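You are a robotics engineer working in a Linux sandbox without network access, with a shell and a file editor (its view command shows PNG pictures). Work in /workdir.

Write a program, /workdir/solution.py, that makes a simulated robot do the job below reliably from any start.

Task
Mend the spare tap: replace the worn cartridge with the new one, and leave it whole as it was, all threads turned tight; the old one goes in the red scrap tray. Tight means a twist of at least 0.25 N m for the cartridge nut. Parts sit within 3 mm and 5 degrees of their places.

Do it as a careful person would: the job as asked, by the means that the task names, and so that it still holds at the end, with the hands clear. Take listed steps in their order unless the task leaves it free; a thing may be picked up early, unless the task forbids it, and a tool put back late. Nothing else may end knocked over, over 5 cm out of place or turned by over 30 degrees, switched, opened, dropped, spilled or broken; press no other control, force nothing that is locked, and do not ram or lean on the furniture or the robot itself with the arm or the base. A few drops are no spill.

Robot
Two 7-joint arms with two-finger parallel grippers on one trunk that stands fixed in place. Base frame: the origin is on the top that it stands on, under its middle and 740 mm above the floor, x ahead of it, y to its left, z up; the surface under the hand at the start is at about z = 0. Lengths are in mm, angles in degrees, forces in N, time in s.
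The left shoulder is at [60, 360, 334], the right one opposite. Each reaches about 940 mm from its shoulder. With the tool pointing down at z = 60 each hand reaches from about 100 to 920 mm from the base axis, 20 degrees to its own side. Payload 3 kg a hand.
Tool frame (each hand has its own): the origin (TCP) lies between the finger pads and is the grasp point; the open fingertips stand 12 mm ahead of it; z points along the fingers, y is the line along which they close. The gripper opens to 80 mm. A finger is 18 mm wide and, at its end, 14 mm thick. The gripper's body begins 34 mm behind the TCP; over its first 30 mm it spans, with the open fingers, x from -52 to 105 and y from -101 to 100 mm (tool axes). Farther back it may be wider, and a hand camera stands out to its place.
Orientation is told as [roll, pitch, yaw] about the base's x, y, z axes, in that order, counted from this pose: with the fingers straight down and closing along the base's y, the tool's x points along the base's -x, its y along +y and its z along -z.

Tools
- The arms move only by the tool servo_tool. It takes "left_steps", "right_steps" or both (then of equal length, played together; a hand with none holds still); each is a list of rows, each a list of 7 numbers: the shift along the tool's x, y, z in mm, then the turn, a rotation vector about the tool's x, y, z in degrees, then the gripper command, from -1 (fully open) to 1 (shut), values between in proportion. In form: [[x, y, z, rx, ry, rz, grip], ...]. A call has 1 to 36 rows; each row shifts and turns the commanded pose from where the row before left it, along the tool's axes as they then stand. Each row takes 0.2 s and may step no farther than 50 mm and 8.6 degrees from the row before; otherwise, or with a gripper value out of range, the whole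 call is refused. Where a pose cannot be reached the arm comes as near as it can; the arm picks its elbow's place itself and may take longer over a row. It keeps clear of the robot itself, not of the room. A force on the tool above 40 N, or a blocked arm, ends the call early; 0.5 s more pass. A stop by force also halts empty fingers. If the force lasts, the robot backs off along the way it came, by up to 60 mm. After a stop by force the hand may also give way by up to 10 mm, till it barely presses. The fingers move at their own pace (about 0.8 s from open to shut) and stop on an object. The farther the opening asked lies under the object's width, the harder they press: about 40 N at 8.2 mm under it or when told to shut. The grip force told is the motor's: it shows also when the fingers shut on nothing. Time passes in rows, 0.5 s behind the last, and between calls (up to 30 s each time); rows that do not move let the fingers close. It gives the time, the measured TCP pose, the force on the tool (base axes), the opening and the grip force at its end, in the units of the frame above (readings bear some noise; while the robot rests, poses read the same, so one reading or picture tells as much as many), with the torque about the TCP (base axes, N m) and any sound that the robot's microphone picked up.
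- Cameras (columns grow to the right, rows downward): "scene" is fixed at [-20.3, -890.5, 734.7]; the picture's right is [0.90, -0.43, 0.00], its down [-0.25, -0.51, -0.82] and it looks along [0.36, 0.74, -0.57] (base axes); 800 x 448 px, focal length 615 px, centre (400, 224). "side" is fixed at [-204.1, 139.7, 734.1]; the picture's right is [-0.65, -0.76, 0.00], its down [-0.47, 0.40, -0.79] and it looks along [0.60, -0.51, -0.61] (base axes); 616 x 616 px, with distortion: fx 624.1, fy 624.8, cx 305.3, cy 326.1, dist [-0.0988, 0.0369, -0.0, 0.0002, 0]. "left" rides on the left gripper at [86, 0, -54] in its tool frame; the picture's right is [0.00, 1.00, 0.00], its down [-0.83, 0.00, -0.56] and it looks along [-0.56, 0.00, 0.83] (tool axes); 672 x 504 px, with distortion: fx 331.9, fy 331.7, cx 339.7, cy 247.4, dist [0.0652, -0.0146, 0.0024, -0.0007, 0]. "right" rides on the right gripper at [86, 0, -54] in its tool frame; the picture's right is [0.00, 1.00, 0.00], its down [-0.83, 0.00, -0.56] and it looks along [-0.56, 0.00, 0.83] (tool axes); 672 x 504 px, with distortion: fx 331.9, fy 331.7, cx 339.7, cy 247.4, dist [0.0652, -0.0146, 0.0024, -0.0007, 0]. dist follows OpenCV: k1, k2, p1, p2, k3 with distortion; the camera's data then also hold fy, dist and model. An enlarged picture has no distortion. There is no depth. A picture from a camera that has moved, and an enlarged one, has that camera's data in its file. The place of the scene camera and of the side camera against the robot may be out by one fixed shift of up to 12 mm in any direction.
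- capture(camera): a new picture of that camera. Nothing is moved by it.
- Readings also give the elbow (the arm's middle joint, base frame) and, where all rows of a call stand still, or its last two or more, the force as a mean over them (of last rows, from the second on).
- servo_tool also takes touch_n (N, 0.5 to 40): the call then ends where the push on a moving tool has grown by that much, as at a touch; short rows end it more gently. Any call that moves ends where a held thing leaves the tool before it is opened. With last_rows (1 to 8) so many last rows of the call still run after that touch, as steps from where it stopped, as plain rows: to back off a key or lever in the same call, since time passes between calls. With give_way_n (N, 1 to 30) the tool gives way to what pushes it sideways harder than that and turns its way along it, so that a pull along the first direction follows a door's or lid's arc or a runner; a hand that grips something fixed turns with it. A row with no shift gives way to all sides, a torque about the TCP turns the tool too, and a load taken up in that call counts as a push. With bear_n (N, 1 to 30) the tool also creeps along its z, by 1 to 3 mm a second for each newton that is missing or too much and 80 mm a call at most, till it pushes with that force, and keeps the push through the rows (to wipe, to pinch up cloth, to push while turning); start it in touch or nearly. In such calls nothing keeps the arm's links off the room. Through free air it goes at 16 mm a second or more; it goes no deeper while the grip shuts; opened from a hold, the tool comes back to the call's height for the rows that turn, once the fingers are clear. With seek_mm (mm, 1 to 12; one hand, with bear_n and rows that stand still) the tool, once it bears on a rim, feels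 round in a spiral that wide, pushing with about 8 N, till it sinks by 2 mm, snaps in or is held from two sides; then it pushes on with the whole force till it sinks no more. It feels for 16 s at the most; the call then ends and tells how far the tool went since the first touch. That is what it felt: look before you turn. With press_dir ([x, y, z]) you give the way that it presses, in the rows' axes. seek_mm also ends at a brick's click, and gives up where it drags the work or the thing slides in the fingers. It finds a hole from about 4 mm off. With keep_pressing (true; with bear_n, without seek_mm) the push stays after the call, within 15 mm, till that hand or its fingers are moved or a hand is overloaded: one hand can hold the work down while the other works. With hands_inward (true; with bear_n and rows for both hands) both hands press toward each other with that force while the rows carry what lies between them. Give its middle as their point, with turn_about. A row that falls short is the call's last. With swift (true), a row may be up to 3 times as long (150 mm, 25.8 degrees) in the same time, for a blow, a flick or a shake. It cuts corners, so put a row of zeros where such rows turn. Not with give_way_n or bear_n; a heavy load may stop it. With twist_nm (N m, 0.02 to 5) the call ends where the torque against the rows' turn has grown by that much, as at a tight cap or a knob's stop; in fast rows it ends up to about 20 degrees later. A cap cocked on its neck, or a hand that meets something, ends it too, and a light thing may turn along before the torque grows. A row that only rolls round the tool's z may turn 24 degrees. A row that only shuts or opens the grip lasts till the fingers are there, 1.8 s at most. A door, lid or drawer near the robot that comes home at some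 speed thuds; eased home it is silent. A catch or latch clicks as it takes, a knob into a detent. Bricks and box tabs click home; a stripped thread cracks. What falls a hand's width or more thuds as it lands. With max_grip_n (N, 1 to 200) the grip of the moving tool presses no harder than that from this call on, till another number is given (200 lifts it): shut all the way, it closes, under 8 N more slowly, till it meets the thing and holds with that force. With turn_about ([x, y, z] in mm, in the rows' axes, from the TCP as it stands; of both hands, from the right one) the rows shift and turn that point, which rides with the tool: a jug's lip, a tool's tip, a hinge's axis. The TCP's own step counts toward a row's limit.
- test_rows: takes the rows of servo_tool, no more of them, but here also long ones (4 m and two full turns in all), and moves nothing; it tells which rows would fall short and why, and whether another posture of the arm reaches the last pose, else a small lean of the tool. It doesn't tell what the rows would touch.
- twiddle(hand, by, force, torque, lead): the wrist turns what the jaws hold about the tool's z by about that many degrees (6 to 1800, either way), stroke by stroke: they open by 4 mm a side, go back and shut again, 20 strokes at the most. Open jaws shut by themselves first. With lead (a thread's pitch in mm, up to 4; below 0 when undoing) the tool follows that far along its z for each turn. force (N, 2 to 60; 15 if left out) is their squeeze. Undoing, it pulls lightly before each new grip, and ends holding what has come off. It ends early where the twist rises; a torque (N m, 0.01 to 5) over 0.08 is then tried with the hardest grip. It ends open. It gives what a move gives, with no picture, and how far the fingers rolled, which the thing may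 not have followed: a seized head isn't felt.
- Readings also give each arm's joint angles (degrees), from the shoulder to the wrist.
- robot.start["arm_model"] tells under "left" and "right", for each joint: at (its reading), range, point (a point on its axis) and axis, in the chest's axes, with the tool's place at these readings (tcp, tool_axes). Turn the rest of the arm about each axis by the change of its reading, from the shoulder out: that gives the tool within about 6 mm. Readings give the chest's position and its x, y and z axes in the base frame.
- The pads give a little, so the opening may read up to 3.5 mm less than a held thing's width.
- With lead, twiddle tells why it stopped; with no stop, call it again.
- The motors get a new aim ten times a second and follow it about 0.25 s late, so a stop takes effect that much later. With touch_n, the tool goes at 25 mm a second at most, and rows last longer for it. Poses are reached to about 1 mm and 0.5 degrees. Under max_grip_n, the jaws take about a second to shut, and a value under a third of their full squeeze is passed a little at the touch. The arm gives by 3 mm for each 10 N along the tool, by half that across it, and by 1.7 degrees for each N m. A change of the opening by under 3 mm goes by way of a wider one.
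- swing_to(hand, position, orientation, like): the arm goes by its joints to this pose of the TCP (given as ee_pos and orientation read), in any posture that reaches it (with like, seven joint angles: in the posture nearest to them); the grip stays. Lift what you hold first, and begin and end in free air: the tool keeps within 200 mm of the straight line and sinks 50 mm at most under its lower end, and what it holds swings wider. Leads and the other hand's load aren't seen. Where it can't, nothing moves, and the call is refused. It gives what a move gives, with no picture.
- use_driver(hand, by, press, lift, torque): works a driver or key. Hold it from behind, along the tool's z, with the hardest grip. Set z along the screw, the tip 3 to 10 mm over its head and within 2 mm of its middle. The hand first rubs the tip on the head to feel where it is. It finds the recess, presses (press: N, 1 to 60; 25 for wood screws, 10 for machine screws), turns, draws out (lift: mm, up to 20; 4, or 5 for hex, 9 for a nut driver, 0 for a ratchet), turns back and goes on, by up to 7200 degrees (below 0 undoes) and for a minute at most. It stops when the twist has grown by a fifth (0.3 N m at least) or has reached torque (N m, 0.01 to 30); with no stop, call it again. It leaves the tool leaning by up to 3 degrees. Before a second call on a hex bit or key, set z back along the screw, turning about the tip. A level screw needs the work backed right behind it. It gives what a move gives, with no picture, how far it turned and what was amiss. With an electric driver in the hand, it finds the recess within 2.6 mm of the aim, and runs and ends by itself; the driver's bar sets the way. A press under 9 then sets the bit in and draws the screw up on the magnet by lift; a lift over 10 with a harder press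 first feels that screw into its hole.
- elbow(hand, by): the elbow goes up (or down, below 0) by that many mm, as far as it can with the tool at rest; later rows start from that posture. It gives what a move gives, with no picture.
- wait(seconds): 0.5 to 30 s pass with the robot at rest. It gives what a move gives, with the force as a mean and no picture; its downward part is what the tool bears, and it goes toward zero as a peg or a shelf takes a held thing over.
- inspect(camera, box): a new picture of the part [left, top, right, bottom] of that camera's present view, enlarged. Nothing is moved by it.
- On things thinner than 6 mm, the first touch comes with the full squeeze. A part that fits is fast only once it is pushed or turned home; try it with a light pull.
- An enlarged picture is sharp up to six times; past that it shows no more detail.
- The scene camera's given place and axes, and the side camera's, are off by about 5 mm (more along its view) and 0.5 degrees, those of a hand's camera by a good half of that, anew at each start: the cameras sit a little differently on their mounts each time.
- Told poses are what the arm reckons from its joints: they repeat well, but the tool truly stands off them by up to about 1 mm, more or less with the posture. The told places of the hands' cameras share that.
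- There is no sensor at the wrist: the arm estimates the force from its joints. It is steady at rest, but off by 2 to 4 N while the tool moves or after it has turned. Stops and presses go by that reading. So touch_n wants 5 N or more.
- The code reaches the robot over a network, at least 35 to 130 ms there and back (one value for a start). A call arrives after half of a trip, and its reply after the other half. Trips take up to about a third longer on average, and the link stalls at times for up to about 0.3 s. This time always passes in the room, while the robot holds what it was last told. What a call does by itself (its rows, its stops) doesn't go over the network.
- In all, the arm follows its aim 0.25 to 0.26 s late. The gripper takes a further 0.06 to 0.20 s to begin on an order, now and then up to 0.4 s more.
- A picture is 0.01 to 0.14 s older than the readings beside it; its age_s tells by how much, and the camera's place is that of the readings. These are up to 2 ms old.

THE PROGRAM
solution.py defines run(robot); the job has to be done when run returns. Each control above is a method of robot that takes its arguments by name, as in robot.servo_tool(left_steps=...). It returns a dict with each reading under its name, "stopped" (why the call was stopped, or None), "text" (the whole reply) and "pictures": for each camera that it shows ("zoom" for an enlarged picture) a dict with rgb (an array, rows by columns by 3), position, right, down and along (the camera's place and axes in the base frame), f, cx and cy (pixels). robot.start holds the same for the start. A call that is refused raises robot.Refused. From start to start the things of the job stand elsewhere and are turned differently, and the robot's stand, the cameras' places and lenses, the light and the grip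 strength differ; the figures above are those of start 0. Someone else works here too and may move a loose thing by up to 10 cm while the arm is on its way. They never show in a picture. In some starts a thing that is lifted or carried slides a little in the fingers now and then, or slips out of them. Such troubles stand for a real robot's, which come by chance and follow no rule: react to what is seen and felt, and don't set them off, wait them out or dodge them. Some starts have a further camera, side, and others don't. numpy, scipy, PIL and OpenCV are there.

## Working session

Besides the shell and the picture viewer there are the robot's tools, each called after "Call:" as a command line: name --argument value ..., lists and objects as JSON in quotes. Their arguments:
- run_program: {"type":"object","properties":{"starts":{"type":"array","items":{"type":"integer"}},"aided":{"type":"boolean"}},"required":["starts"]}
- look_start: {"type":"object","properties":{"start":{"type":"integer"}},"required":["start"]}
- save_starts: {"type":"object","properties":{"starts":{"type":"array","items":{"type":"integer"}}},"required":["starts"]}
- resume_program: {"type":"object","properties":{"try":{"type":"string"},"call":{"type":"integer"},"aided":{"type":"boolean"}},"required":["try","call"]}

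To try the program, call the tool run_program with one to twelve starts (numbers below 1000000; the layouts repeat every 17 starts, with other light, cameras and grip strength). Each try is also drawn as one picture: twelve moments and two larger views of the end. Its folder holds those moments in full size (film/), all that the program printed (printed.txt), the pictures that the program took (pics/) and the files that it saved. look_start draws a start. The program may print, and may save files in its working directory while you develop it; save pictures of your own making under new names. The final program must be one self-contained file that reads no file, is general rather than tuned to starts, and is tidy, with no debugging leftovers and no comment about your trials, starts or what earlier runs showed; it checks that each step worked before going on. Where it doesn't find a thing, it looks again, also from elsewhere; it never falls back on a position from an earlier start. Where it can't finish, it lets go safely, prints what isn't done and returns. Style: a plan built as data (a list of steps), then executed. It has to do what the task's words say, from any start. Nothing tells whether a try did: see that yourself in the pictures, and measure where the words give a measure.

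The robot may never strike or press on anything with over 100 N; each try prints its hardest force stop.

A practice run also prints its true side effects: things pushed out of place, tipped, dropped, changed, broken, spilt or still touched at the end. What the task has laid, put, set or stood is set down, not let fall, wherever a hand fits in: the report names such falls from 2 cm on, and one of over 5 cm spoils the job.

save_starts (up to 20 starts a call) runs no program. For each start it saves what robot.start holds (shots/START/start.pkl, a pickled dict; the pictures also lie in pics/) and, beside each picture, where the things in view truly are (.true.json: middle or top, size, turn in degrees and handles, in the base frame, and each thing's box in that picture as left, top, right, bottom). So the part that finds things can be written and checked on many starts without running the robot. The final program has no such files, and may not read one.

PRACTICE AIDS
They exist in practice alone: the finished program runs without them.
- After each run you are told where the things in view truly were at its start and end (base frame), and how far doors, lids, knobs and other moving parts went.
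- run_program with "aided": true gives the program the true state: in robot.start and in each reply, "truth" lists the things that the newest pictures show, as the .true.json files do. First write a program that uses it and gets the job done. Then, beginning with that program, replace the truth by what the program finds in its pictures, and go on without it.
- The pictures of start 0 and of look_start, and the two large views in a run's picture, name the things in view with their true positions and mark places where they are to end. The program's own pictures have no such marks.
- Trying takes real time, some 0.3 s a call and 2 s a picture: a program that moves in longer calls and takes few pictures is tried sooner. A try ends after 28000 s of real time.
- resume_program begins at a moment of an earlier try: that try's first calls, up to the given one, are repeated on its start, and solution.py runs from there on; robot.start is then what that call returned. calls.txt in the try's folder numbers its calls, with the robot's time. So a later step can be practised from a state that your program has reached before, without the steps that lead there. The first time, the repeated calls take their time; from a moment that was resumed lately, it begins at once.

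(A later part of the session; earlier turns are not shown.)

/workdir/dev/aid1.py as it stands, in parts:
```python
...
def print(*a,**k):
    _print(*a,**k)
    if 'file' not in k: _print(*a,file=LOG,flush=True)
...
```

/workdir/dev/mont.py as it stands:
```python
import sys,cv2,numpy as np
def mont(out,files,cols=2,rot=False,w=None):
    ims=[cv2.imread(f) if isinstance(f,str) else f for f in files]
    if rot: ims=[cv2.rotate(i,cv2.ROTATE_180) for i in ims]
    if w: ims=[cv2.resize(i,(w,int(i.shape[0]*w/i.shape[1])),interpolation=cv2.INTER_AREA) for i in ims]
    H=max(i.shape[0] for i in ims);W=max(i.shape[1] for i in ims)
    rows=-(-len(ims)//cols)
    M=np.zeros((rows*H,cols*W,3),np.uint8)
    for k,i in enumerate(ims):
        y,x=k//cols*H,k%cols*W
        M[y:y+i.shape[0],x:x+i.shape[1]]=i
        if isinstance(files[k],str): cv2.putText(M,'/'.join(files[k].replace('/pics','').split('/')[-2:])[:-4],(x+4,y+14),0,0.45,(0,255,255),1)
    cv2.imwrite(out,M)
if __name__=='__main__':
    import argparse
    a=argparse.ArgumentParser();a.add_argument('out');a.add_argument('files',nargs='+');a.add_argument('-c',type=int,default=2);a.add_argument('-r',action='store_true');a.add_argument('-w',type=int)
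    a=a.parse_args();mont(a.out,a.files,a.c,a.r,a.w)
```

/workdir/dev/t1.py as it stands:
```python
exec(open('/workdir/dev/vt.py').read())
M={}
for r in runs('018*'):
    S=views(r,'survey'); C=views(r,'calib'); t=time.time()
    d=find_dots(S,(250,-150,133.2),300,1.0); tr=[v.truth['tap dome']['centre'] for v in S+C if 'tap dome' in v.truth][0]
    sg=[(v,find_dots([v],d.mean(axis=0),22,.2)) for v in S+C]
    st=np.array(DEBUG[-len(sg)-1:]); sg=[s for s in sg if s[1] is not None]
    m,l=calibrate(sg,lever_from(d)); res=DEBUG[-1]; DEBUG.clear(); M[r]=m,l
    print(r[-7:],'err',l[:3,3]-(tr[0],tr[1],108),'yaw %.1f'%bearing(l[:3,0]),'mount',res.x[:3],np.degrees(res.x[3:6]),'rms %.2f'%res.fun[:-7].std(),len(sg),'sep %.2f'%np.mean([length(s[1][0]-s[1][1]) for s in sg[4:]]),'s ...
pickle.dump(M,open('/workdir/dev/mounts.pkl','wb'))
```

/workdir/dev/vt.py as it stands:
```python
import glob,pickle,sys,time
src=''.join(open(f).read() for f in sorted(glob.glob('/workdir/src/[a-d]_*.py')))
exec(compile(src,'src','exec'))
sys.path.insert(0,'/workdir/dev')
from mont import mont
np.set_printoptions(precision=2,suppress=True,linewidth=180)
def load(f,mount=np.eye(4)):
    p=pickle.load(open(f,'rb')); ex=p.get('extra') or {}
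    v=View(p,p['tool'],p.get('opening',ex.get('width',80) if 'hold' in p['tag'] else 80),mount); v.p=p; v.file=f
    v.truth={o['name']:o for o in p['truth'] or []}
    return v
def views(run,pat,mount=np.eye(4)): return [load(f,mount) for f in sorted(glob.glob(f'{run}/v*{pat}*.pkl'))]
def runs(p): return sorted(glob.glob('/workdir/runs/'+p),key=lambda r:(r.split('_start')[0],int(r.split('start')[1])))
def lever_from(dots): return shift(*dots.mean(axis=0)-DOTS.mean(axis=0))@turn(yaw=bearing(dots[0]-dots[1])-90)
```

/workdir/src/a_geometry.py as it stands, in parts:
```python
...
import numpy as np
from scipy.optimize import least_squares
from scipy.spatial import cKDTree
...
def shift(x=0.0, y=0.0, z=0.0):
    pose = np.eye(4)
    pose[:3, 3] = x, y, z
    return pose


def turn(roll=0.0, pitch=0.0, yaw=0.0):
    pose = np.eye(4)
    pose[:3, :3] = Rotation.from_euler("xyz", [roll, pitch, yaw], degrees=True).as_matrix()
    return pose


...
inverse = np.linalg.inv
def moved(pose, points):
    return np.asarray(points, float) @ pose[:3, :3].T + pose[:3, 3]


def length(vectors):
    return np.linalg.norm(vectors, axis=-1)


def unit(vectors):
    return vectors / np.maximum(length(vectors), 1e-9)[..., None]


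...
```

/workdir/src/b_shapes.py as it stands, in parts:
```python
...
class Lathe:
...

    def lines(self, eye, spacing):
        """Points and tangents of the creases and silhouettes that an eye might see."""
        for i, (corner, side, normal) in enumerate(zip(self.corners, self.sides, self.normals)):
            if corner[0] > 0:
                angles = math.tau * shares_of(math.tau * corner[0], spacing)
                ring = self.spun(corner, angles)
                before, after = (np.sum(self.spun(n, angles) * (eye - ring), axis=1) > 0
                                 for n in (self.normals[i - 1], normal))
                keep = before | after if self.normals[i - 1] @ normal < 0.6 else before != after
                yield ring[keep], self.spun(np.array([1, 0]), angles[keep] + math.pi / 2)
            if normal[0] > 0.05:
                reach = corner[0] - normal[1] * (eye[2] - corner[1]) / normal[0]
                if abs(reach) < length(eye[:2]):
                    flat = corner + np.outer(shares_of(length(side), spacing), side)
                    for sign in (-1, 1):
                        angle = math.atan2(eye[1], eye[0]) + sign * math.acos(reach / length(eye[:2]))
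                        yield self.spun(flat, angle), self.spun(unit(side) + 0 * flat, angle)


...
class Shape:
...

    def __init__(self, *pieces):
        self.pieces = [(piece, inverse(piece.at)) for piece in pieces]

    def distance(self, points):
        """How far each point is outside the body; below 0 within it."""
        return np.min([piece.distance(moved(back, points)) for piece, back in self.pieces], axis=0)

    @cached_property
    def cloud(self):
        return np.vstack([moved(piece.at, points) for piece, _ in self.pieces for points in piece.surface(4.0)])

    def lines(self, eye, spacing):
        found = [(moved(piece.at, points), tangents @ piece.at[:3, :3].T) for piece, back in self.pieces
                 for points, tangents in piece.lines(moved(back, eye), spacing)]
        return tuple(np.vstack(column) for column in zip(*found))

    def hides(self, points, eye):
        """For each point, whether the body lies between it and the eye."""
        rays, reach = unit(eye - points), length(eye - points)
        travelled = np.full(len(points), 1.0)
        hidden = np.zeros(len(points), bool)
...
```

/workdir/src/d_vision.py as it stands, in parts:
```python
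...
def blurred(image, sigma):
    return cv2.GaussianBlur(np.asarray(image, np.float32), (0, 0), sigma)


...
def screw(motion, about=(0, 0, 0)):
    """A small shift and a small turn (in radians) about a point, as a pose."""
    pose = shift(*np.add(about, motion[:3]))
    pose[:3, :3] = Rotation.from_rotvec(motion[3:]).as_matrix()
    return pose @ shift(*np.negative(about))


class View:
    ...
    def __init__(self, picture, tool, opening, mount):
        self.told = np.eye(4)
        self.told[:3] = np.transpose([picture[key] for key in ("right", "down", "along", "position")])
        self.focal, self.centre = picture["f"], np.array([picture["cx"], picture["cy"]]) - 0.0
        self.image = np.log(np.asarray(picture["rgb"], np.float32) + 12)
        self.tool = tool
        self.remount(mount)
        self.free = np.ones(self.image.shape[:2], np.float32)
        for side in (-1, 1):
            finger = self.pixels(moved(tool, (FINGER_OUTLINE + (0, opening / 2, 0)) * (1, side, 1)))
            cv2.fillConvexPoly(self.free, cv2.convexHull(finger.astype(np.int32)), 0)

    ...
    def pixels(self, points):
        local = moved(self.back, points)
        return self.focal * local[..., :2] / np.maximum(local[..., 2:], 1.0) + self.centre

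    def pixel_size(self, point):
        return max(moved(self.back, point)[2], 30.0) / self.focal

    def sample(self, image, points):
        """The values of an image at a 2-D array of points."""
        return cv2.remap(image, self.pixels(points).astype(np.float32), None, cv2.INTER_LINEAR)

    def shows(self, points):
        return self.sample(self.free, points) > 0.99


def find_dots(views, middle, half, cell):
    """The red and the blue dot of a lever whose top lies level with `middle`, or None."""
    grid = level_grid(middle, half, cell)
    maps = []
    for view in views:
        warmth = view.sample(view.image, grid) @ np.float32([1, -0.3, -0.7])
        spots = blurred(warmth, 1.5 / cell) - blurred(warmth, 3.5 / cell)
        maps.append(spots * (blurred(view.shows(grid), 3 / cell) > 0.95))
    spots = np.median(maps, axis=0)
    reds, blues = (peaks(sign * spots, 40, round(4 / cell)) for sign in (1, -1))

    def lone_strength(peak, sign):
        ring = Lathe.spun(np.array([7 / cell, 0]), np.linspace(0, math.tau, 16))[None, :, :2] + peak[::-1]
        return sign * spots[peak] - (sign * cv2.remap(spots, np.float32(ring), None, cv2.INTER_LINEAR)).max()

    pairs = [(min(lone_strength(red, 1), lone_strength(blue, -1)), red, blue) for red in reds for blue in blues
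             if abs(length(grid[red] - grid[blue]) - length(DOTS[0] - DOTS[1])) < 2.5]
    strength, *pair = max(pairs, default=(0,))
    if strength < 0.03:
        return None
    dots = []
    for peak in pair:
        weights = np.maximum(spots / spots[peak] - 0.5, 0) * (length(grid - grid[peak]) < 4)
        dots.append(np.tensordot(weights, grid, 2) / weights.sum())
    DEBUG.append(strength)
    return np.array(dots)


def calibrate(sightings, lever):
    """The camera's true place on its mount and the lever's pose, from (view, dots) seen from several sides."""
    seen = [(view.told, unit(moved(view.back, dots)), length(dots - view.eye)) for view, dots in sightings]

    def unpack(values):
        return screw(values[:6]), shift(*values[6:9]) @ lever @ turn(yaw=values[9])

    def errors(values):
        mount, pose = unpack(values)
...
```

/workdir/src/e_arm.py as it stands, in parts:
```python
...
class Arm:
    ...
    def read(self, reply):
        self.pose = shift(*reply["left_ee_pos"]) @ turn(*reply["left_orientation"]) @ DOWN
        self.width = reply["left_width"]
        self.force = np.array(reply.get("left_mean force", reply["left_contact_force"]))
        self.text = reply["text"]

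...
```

```bash
cd /workdir; sed -i 's/picture\["cy"\]\]) - 0.0/picture["cy"]]) - 0.5/; s/if strength < 0.03/if strength < 0.05/' src/d_vision.py; python3 dev/t1.py >/dev/null
python3 - <<'EOF'
s=open('/workdir/src/d_vision.py').read()
s=s.replace('''        return self.sample(self.free, points) > 0.99
''','''        return self.sample(self.free, points) > 0.99

    @cached_property
    def edges(self):
        """Each sharp edge as a vector of length up to 1 at twice its angle."""
        dy, dx = np.gradient(blurred(self.image, 1.0), axis=(0, 1))
        slope = np.sqrt((dx * dx + dy * dy).sum(axis=2))
        ridge = np.maximum(slope - blurred(slope, 2.5), 0) ** 2
        doubled = np.dstack([(dx * dx - dy * dy).sum(axis=2), (2 * dx * dy).sum(axis=2)])
        return unit(doubled) * (ridge / (ridge + (1.5 * np.median(slope)) ** 2))[..., None]

    def outline(self, shape, pose, others, spacing):
        """Points on the shape's visible edges, and the directions along these."""
        points, along = shape.lines(moved(inverse(pose), self.eye), spacing)
        points, along = moved(pose, points), along @ pose[:3, :3].T
        seen = self.shows(points[None])[0] & (length(np.cross(along, unit(points - self.eye))) > 0.25)
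        for body, at in [(shape, pose), *others]:
            seen[seen] = ~body.hides(moved(inverse(at), points[seen]), moved(inverse(at), self.eye))
        return points[seen], along[seen]

    def crossings(self, points, along, reach):
        """Looks across each edge point: gives the directions, the offsets and the strength of an edge at each."""
        pixel = self.pixel_size(points.mean(axis=0))
        across = unit(np.cross(along, points - self.eye))
        count = math.ceil(reach / (0.7 * pixel)) + 4
        offsets = 0.7 * pixel * np.arange(-count, count + 1)
        lines = points[:, None] + across[:, None] * offsets[:, None]
        values = np.mean([self.sample(self.image, lines + along[:, None] * slide)
                          for slide in np.linspace(-1, 1, 5) * max(0.7, pixel)], axis=0)
        slope = length(gaussian_filter1d(values, 1.4, axis=1, order=1, mode="nearest"))
        ridge = np.maximum(slope - gaussian_filter1d(slope, 4, axis=1), 0) ** 2
        is_peak = slope == cv2.dilate(slope, np.ones((1, 3), np.uint8))
        return across, offsets, is_peak * ridge / (ridge + (1.5 * self.noise) ** 2)

    @cached_property
    def noise(self):
        smooth = cv2.blur(self.image, (1, 5))
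        return 0.7 * np.median(length(gaussian_filter1d(smooth, 1.0, axis=1, order=1)))
''')
s+='''def slide_scores(shape, pose, views, others, offsets, blur):
    """How well the shape's outline lies on edges when it is shifted by each of the offsets."""
    total, count = np.zeros(len(offsets)), 20
    for view in views:
        points, along = view.outline(shape, pose, others, 3.5)
        if len(points):
            u, v = unit(view.pixels(points + along) - view.pixels(points)).T
            edges = blurred(view.edges, blur / view.pixel_size(pose[:3, 3]))
            total += np.einsum("opc,cp->o", view.sample(edges, offsets[:, None] + points), [v * v - u * u, -2 * u * v])
            count += len(points)
    return total / count


def refine(shape, pose, views, others, slack, axes=np.eye(4)):
    """Pull the shape's outline onto the nearest edges. Gives its pose and the share of the outline that is found.

    slack tells how freely it may shift along (mm) and turn about (degrees) the given axes.
    """
    freedom = np.kron(np.eye(2), axes[:3, :3]) * [*slack[:3], *np.radians(slack[3:])]
    for widths in ((1.6, 1.6, 1.2, 1.0), (1.0, 0.7, 0.5, 0.5), (0.5, 0.35, 0.35)):
        middle, looks = moved(pose, shape.middle), []
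        for view in views:
            points, along = view.outline(shape, pose, others, 1.5)
            if len(points):
                across, offsets, strength = view.crossings(points, along, 3 * widths[0])
                effect = np.hstack([across, np.cross(points - middle, across)]) @ freedom
                looks.append((effect, offsets, strength, 0.7 * view.pixel_size(middle)))
        if not looks:
            return pose, 0.0
        motion = np.zeros(6)
        for width in widths:
            stiffness, pull, found = np.eye(6), np.zeros(6), []
            for effect, offsets, strength, finest in looks:
                misses = (offsets - (effect @ motion)[:, None]) / max(width, finest)
                votes = strength * np.exp(-0.5 * misses ** 2)
                trust = 0.3 / (votes.sum(axis=1) + 0.3) / max(width, finest) ** 2
                stiffness += effect.T * (trust * votes.sum(axis=1)) @ effect
                pull += effect.T @ (trust * (votes @ offsets))
                found.append((strength * (abs(misses) < 1.5)).max(axis=1))
            motion = np.linalg.solve(stiffness, pull)
        pose = screw(freedom @ motion, middle) @ pose
    found = np.concatenate(found)
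    return pose, found.sum() / (len(found) + 10)


'''
open('/workdir/src/d_vision.py','w').write(s)
s=open('/workdir/src/b_shapes.py').read()
s=s.replace('''    def lines(self, eye, spacing):
        found =''','''    @cached_property
    def middle(self):
        return (self.cloud.min(axis=0) + self.cloud.max(axis=0)) / 2

    def lines(self, eye, spacing):
        found =''')
open('/workdir/src/b_shapes.py','w').write(s)
EOF
sed -i 's/^from scipy.optimize/from scipy.ndimage import gaussian_filter1d\nfrom scipy.optimize/' src/a_geometry.py
cat >> dev/vt.py <<'EOF'
def draw(v,items,others=(),scale=1.5,gain=1.4,txt=None,crop=None):
    im=cv2.resize(np.clip(v.p['rgb'][:,:,::-1]*gain,0,255).astype(np.uint8),None,fx=scale,fy=scale,interpolation=cv2.INTER_CUBIC)
    for k,(sh,P) in enumerate(items):
        pts,_=v.outline(sh,P,[o for o in others if o[0] is not sh],2.0)
        for u in (v.pixels(pts)+.5)*scale-.5: cv2.circle(im,tuple(np.round(u*16).astype(int).tolist()),14,[(0,255,0),(0,0,255),(255,255,0),(255,0,255),(0,255,255)][k%5],-1,cv2.LINE_AA,4)
    cv2.putText(im,txt or v.file.split('start')[1][:-4],(4,22),0,.7,(0,255,255),2)
    return im
def ortho(v,frame,xs,ys,res=8,gain=1.5):
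    gx,gy=np.meshgrid(np.arange(xs[0],xs[1],1/res),np.arange(ys[1],ys[0],-1/res))
    im=v.sample(np.clip(v.p['rgb'][:,:,::-1]*gain,0,255).astype(np.uint8),moved(frame,np.dstack([gx,gy,0*gx]))); ov=im.copy()
    for x in range(int(np.ceil(xs[0]/5)*5),xs[1],5): u=int((x-xs[0])*res); cv2.line(ov,(u,0),(u,9999),(255,255,0),1)
    for y in range(int(np.ceil(ys[0]/5)*5),ys[1],5): u=int((ys[1]-y)*res); cv2.line(ov,(0,u),(9999,u),(255,255,0),1)
    im=cv2.addWeighted(im,.82,ov,.18,0)
    for x in range(int(np.ceil(xs[0]/10)*10),xs[1],10): cv2.putText(im,str(x),(int((x-xs[0])*res)+1,im.shape[0]-4),0,.4,(0,255,255))
    for y in range(int(np.ceil(ys[0]/10)*10),ys[1],10): cv2.putText(im,str(y),(1,int((ys[1]-y)*res)-1),0,.4,(0,255,255))
    return im
M=pickle.load(open('/workdir/dev/mounts.pkl','rb'))
EOF
cat > dev/t2.py <<'EOF'
exec(open('/workdir/dev/vt.py').read())
r=runs('018*start2')[0]; m,l=M[r]; tap=shift(z=-108)@l
C=views(r,'calib',m)
for v in C: print(v.eye-tap[:3,3])
r2=runs('018*start10')[0]; m2,l2=M[r2]; tap2=shift(z=-108)@l2
mont('my/m1.png',[ortho(C[1],tap@turn(roll=90),(-45,125),(-5,140),5.5),ortho(C[4],tap@turn(roll=90),(-45,125),(-5,140),5.5),ortho(views(r2,'010',m2)[0],tap2@shift(z=12),(-65,105),(-72,72),5.5),ortho(C[2],tap@shift(z=131),(-25,82),(-35,35),8.5)],2)
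EOF
python3 dev/t2.py
```

```text
[-49.7   24.36 331.86]
[ -6.8   86.53 250.32]
[ 45.7   29.46 282.16]
[ 86.4  -41.86 294.04]
[ 11.1  -75.65 274.33]
```

View /workdir/my/m1.png

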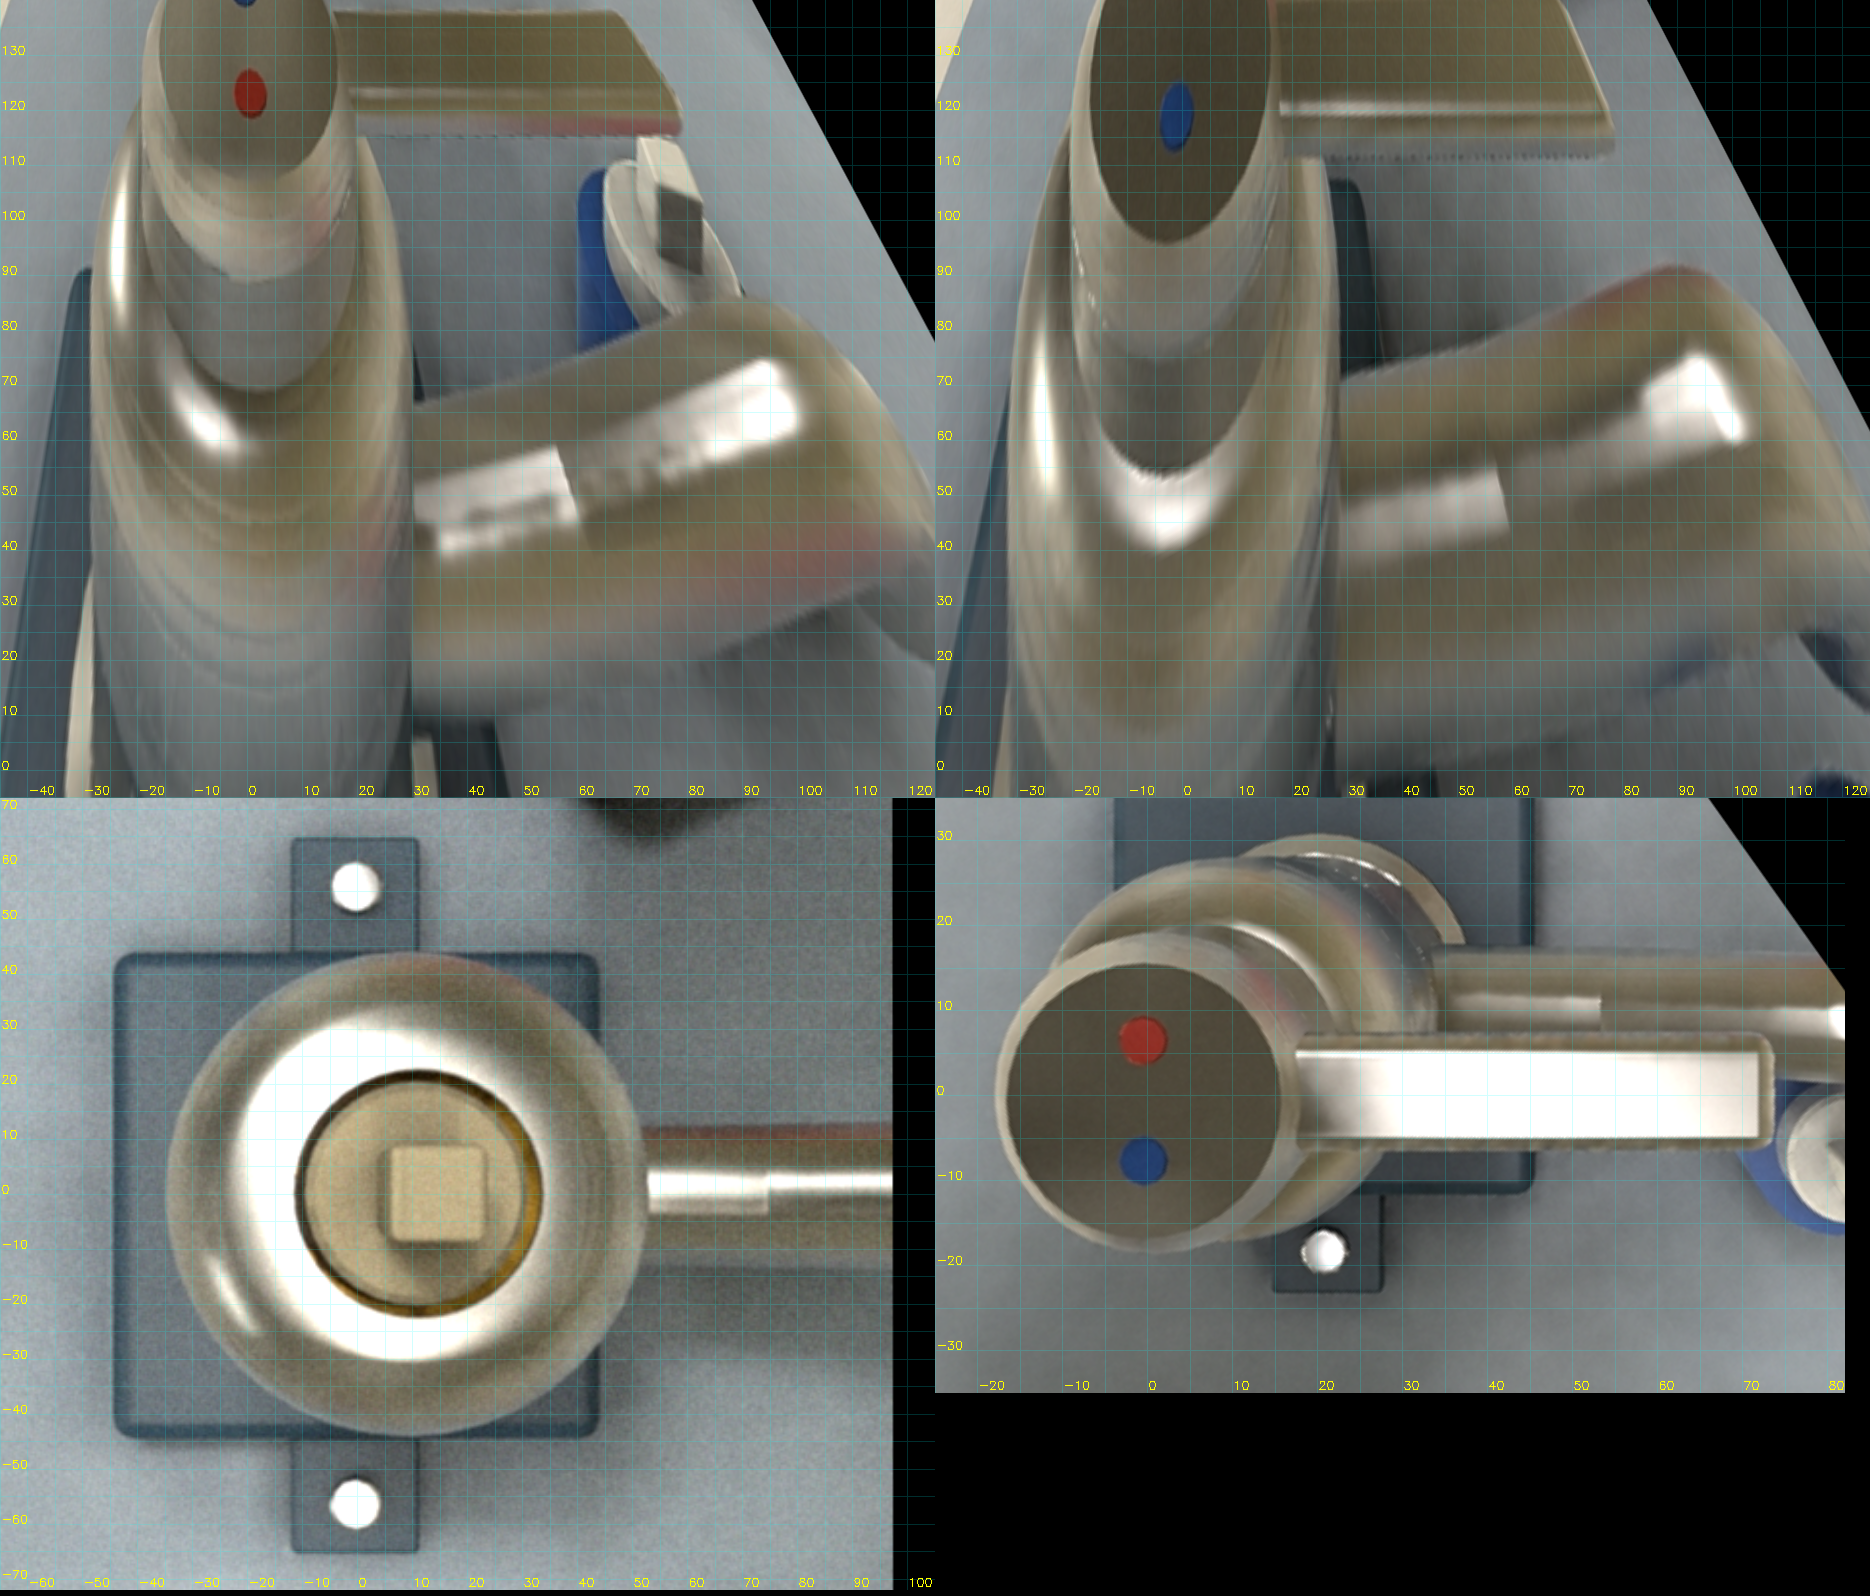

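```bash
cd /workdir && ls && ls src dev runs | head -100 && wc -l src/*.py dev/*.py && cat src/a_geometry.py src/b_shapes.py src/c_things.py
```

```text
dev
my
pics
runs
shots
solution.py
src
start0
dev:
aid1.py
e1.py
e10.py
e11.py
e12.py
e13.py
e2.py
e3.py
e4.py
e5.py
e6.py
e7.py
e8.py
e9.py
fake.py
lib0.py
lib1.py
meas.py
mont.py
mounts.pkl
pm.py
t1.py
t2.py
vt.py

runs:
002_start1
003_start1
004_start1
005_start1
006_start1
007_start1
008_start1
009_start1
010_start1
011_start1
012_start1
013_start1
014_start1
015_start3
015_start8
016_start0
016_start16
017_start16
018_start0
018_start10
018_start13
018_start14
018_start15
018_start16
018_start2
018_start3
018_start4
018_start5
018_start7
018_start9

src:
a_geometry.py
b_shapes.py
c_things.py
d_vision.py
e_arm.py
f_job.py
   94 src/a_geometry.py
  123 src/b_shapes.py
   61 src/c_things.py
  187 src/d_vision.py
   73 src/e_arm.py
  390 src/f_job.py
   99 dev/aid1.py
   23 dev/e1.py
   44 dev/e10.py
   36 dev/e11.py
   30 dev/e12.py
   33 dev/e13.py
   38 dev/e2.py
   29 dev/e3.py
   41 dev/e4.py
   43 dev/e5.py
   37 dev/e6.py
    7 dev/e7.py
   57 dev/e8.py
   20 dev/e9.py
   43 dev/fake.py
   78 dev/lib0.py
   24 dev/lib1.py
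   21 dev/meas.py
   17 dev/mont.py
    8 dev/pm.py
   10 dev/t1.py
    6 dev/t2.py
   31 dev/vt.py
 1703 total
"""Mend the spare tap: strip it, swap its cartridge, and build it up again.

The left arm does the work and sees with its own hand camera; the right arm is
turned out of the way. Poses are 4x4 matrices in the base frame, lengths are in
mm and angles in degrees. The job itself is the list PLAN at the end.
"""
import itertools
import math
from dataclasses import dataclass
from functools import cache, cached_property

import cv2
import numpy as np
from scipy.ndimage import gaussian_filter1d
from scipy.optimize import least_squares
from scipy.spatial import cKDTree
from scipy.spatial.transform import Rotation


class Mishap(Exception):
    """Something went wrong that a fresh look and another attempt may put right."""


class Unfinished(Exception):
    """A step of the plan cannot be done."""


# ---------------------------------------------------------------- poses

def shift(x=0.0, y=0.0, z=0.0):
    pose = np.eye(4)
    pose[:3, 3] = x, y, z
    return pose


def turn(roll=0.0, pitch=0.0, yaw=0.0):
    pose = np.eye(4)
    pose[:3, :3] = Rotation.from_euler("xyz", [roll, pitch, yaw], degrees=True).as_matrix()
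    return pose


DOWN = turn(pitch=180)
inverse = np.linalg.inv


def moved(pose, points):
    return np.asarray(points, float) @ pose[:3, :3].T + pose[:3, 3]


def length(vectors):
    return np.linalg.norm(vectors, axis=-1)


def unit(vectors):
    return vectors / np.maximum(length(vectors), 1e-9)[..., None]


def wrapped(angle, middle=0.0, period=360.0):
    return (angle - middle + period / 2) % period - period / 2 + middle


def bearing(vector):
    return math.degrees(math.atan2(vector[1], vector[0]))


def tilt_of(pose):
    return math.degrees(math.acos(np.clip(pose[2, 2], -1, 1)))


def tool_pose(position, yaw, lean=0.0):
    """Fingers down; a lean above 0 swings them toward the camera's side."""
    return shift(*position) @ turn(pitch=lean, yaw=yaw) @ DOWN


def tool_coordinates(pose):
    """x, y, z, roll, pitch and yaw of a tool pose, the yaw within the wrist's range."""
    roll, pitch, yaw = Rotation.from_matrix((pose @ DOWN)[:3, :3]).as_euler("xyz", degrees=True)
    return np.array([*pose[:3, 3], roll, pitch, wrapped(yaw, WRIST_MIDDLE)])


def tool_yaw(pose):
    return tool_coordinates(pose)[5]


def glide(start, end, step=40.0, eased=True):
    """Tool poses on the straight way from start to end, one for each row."""
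    first, last = tool_coordinates(start), tool_coordinates(end)
    rows = max(length((last - first)[:3]) / step, length((last - first)[3:]) / 7.5, 1e-3)
    shares = np.linspace(0, 1, math.ceil(rows * (math.pi / 2 if eased else 1)) + 1)[1:]
    if eased:
        shares = (1 - np.cos(math.pi * shares)) / 2
    return [shift(*c[:3]) @ turn(*c[3:]) @ DOWN for c in first + np.outer(shares, last - first)]


# ---------------------------------------------------------------- shapes

class Lathe:
    """A solid of revolution about z. Its (radius, z) outline runs anticlockwise."""

    CELL, RIM = 0.2, 4.0

    def __init__(self, *outline, at=np.eye(4)):
        self.at = at
        self.corners = np.array(outline, float)
        self.sides = np.roll(self.corners, -1, axis=0) - self.corners
        self.normals = unit(self.sides[:, ::-1] * [1, -1])
        self.low = np.array([0, self.corners[:, 1].min() - self.RIM])
        self.high = self.corners.max(axis=0) + self.RIM
        columns, rows = np.round((self.high - self.low) / self.CELL).astype(int) + 1
        solid = np.zeros((rows, columns), np.uint8)
        cv2.fillPoly(solid, [np.round((self.corners - self.low) / self.CELL).astype(np.int32)], 1)
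        self.field = self.CELL * (cv2.distanceTransform(1 - solid, cv2.DIST_L2, 5)
                                  - cv2.distanceTransform(solid, cv2.DIST_L2, 5))

    def distance(self, points):
        flat = np.stack([np.hypot(points[..., 0], points[..., 1]), points[..., 2]], axis=-1)
        near = np.clip(flat, self.low, self.high)
        cell = np.round((near - self.low) / self.CELL).astype(int)
        return self.field[cell[..., 1], cell[..., 0]] + length(flat - near)

    @staticmethod
    def spun(flat, angles):
        """Points or directions (radius, z) set round the axis at these angles."""
        radius, z, angles = np.broadcast_arrays(flat[..., 0], flat[..., 1], angles)
        return np.stack([radius * np.cos(angles), radius * np.sin(angles), z], axis=-1)

    def surface(self, spacing):
        for corner, side in zip(self.corners, self.sides):
            for flat in corner + np.outer(shares_of(length(side), spacing), side):
                if flat[0] > 0:
                    yield self.spun(flat, math.tau * shares_of(math.tau * flat[0], spacing))

    def lines(self, eye, spacing):
        """Points and tangents of the creases and silhouettes that an eye might see."""
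        for i, (corner, side, normal) in enumerate(zip(self.corners, self.sides, self.normals)):
            if corner[0] > 0:
                angles = math.tau * shares_of(math.tau * corner[0], spacing)
                ring = self.spun(corner, angles)
                before, after = (np.sum(self.spun(n, angles) * (eye - ring), axis=1) > 0
                                 for n in (self.normals[i - 1], normal))
                keep = before | after if self.normals[i - 1] @ normal < 0.6 else before != after
                yield ring[keep], self.spun(np.array([1, 0]), angles[keep] + math.pi / 2)
            if normal[0] > 0.05:
                reach = corner[0] - normal[1] * (eye[2] - corner[1]) / normal[0]
                if abs(reach) < length(eye[:2]):
                    flat = corner + np.outer(shares_of(length(side), spacing), side)
                    for sign in (-1, 1):
                        angle = math.atan2(eye[1], eye[0]) + sign * math.acos(reach / length(eye[:2]))
                        yield self.spun(flat, angle), self.spun(unit(side) + 0 * flat, angle)


class Block:
    """A box between two opposite corners."""

    def __init__(self, low, high, at=np.eye(4)):
        self.at = at @ shift(*np.add(low, high) / 2)
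        self.half = np.abs(np.subtract(high, low)) / 2

    def distance(self, points):
        beyond = np.abs(points) - self.half
        return length(np.maximum(beyond, 0)) + np.minimum(beyond.max(axis=-1), 0)

    def surface(self, spacing):
        steps = [np.linspace(-h, h, math.ceil(2 * h / spacing) + 1) for h in self.half]
        grid = np.stack(np.meshgrid(*steps), axis=-1).reshape(-1, 3)
        yield grid[self.distance(grid) > -1e-6]

    def lines(self, eye, spacing):
        for axis, signs in itertools.product(range(3), itertools.product((-1, 1), repeat=2)):
            tangent = np.eye(3)[axis]
            along = (2 * shares_of(2 * self.half[axis], spacing) - 1) * self.half[axis]
            points = np.insert(signs, axis, 0) * self.half + np.outer(along, tangent)
            yield points, tangent + 0 * points


def shares_of(extent, spacing):
    count = max(1, round(extent / spacing))
    return (np.arange(count) + 0.5) / count


class Shape:
    """A rigid body made of lathes and blocks."""

    def __init__(self, *pieces):
        self.pieces = [(piece, inverse(piece.at)) for piece in pieces]

    def distance(self, points):
        """How far each point is outside the body; below 0 within it."""
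        return np.min([piece.distance(moved(back, points)) for piece, back in self.pieces], axis=0)

    @cached_property
    def cloud(self):
        return np.vstack([moved(piece.at, points) for piece, _ in self.pieces for points in piece.surface(4.0)])

    @cached_property
    def middle(self):
        return (self.cloud.min(axis=0) + self.cloud.max(axis=0)) / 2

    def lines(self, eye, spacing):
        found = [(moved(piece.at, points), tangents @ piece.at[:3, :3].T) for piece, back in self.pieces
                 for points, tangents in piece.lines(moved(back, eye), spacing)]
        return tuple(np.vstack(column) for column in zip(*found))

    def hides(self, points, eye):
        """For each point, whether the body lies between it and the eye."""
        rays, reach = unit(eye - points), length(eye - points)
        travelled = np.full(len(points), 1.0)
        hidden = np.zeros(len(points), bool)
        live = np.arange(len(points))
        while len(live):
            gap = self.distance(points[live] + rays[live] * travelled[live, None])
            hidden[live] = gap < -0.45
            travelled[live] += np.maximum(gap, 1.0)
            live = live[~hidden[live] & (travelled[live] < reach[live] - 45)]
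        return hidden


# ---------------------------------------------------------------- the robot and the things

OWN_SHOULDER, IDLE_SHOULDER = np.array([60.0, 360.0]), np.array([60.0, -360.0])
WRIST_MIDDLE = -115.0
FULLY_OPEN = 80.0


@cache
def hand_shape(opening):
    inner = opening / 2
    fingers = [block for side in (-1, 1) for block in (
        Block((-9, side * inner, -10), (9, side * (inner + 14), 12)),
        Block((-11, side * inner, -34), (11, side * (inner + 26), -10)))]
    return Shape(*fingers,
                 Block((-32, -101, -130), (32, 101, -34)),
                 Block((-52, -45, -130), (0, 45, -40)),
                 Block((60, -25, -110), (108, 25, -34)),
                 Block((-70, -70, -290), (70, 70, -130)))


@dataclass(eq=False)
class Thing:
    """A thing's own frame has its origin under its middle and its z along its axis."""
    name: str
    shape: Shape
    seat: float = 0.0          # height of its foot in the whole tap
    entry: float = 0.0         # height of its foot where it is just clear of the tap
    grip_height: float = 0.0   # where the fingers hold it
    grip_width: float = 0.0
    round: bool = False        # any turn about its axis will do


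TAP = Thing("tap", Shape(
    Block((-40, -40, 0), (40, 40, 12)), Block((-11, -62, 0), (11, 62, 3)),
    Lathe((0, 12), (27.5, 12), (27.5, 62), (21, 62), (21, 84), (18.5, 84), (18.5, 58), (0, 58)),
    Lathe((0, 0), (11, 0), (11, 100), (0, 100), at=shift(20, 0, 40) @ turn(pitch=66))))
TRAY = Thing("scrap tray", Shape(
    Block((-50, -50, 0), (50, 50, 4)),
    *(Block((46, -50, 0), (50, 50, 25), at=turn(yaw=yaw)) for yaw in (0, 90, 180, 270))))
LEVER = Thing("lever", Shape(
    Lathe((0, 0), (19, 0), (19, 25), (0, 25)), Block((18, -6.5, 17), (74, 6.5, 24))),
    seat=108, entry=124, grip_height=16, grip_width=38)
DOME = Thing("dome", Shape(
    Lathe((26, 0), (27.5, 0), (27.5, 35), (26.3, 39.5), (23, 42.8), (18.5, 44), (13.5, 44), (13.5, 42), (26, 36))),
    seat=62, entry=124, grip_height=29, grip_width=55, round=True)
NUT = Thing("cartridge nut", Shape(
    Lathe((21, 0), (24.5, 0), (24.5, 23), (13, 23), (13, 20), (21, 20))),
    seat=74, entry=124, grip_height=18.5, grip_width=49, round=True)
CARTRIDGE = Shape(
    Lathe((0, 0), (17.5, 0), (17.5, 36), (12, 36), (12, 48), (0, 48)),
    Block((-4.5, -4.5, 48), (4.5, 4.5, 66)), Block((-20.5, -3.5, 12), (-17, 3.5, 30)))
WORN = Thing("worn cartridge", CARTRIDGE, seat=58, entry=84, grip_height=62, grip_width=9)
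NEW = Thing("new cartridge", CARTRIDGE, seat=58, entry=84, grip_height=62, grip_width=9)

TRAY_FLOOR = 4.0
THREAD_PITCH, THREAD_TURNS = 2.0, 3.0


DOTS = np.array([(0, 7, 25.3), (0, -7, 25.3)])
FINGER_OUTLINE = np.array([(x, y, z) for x in (-11, 11) for y, z in ((0, 14), (16, 14), (0, -10), (30, -40), (8, -40))])
DEBUG = []
```

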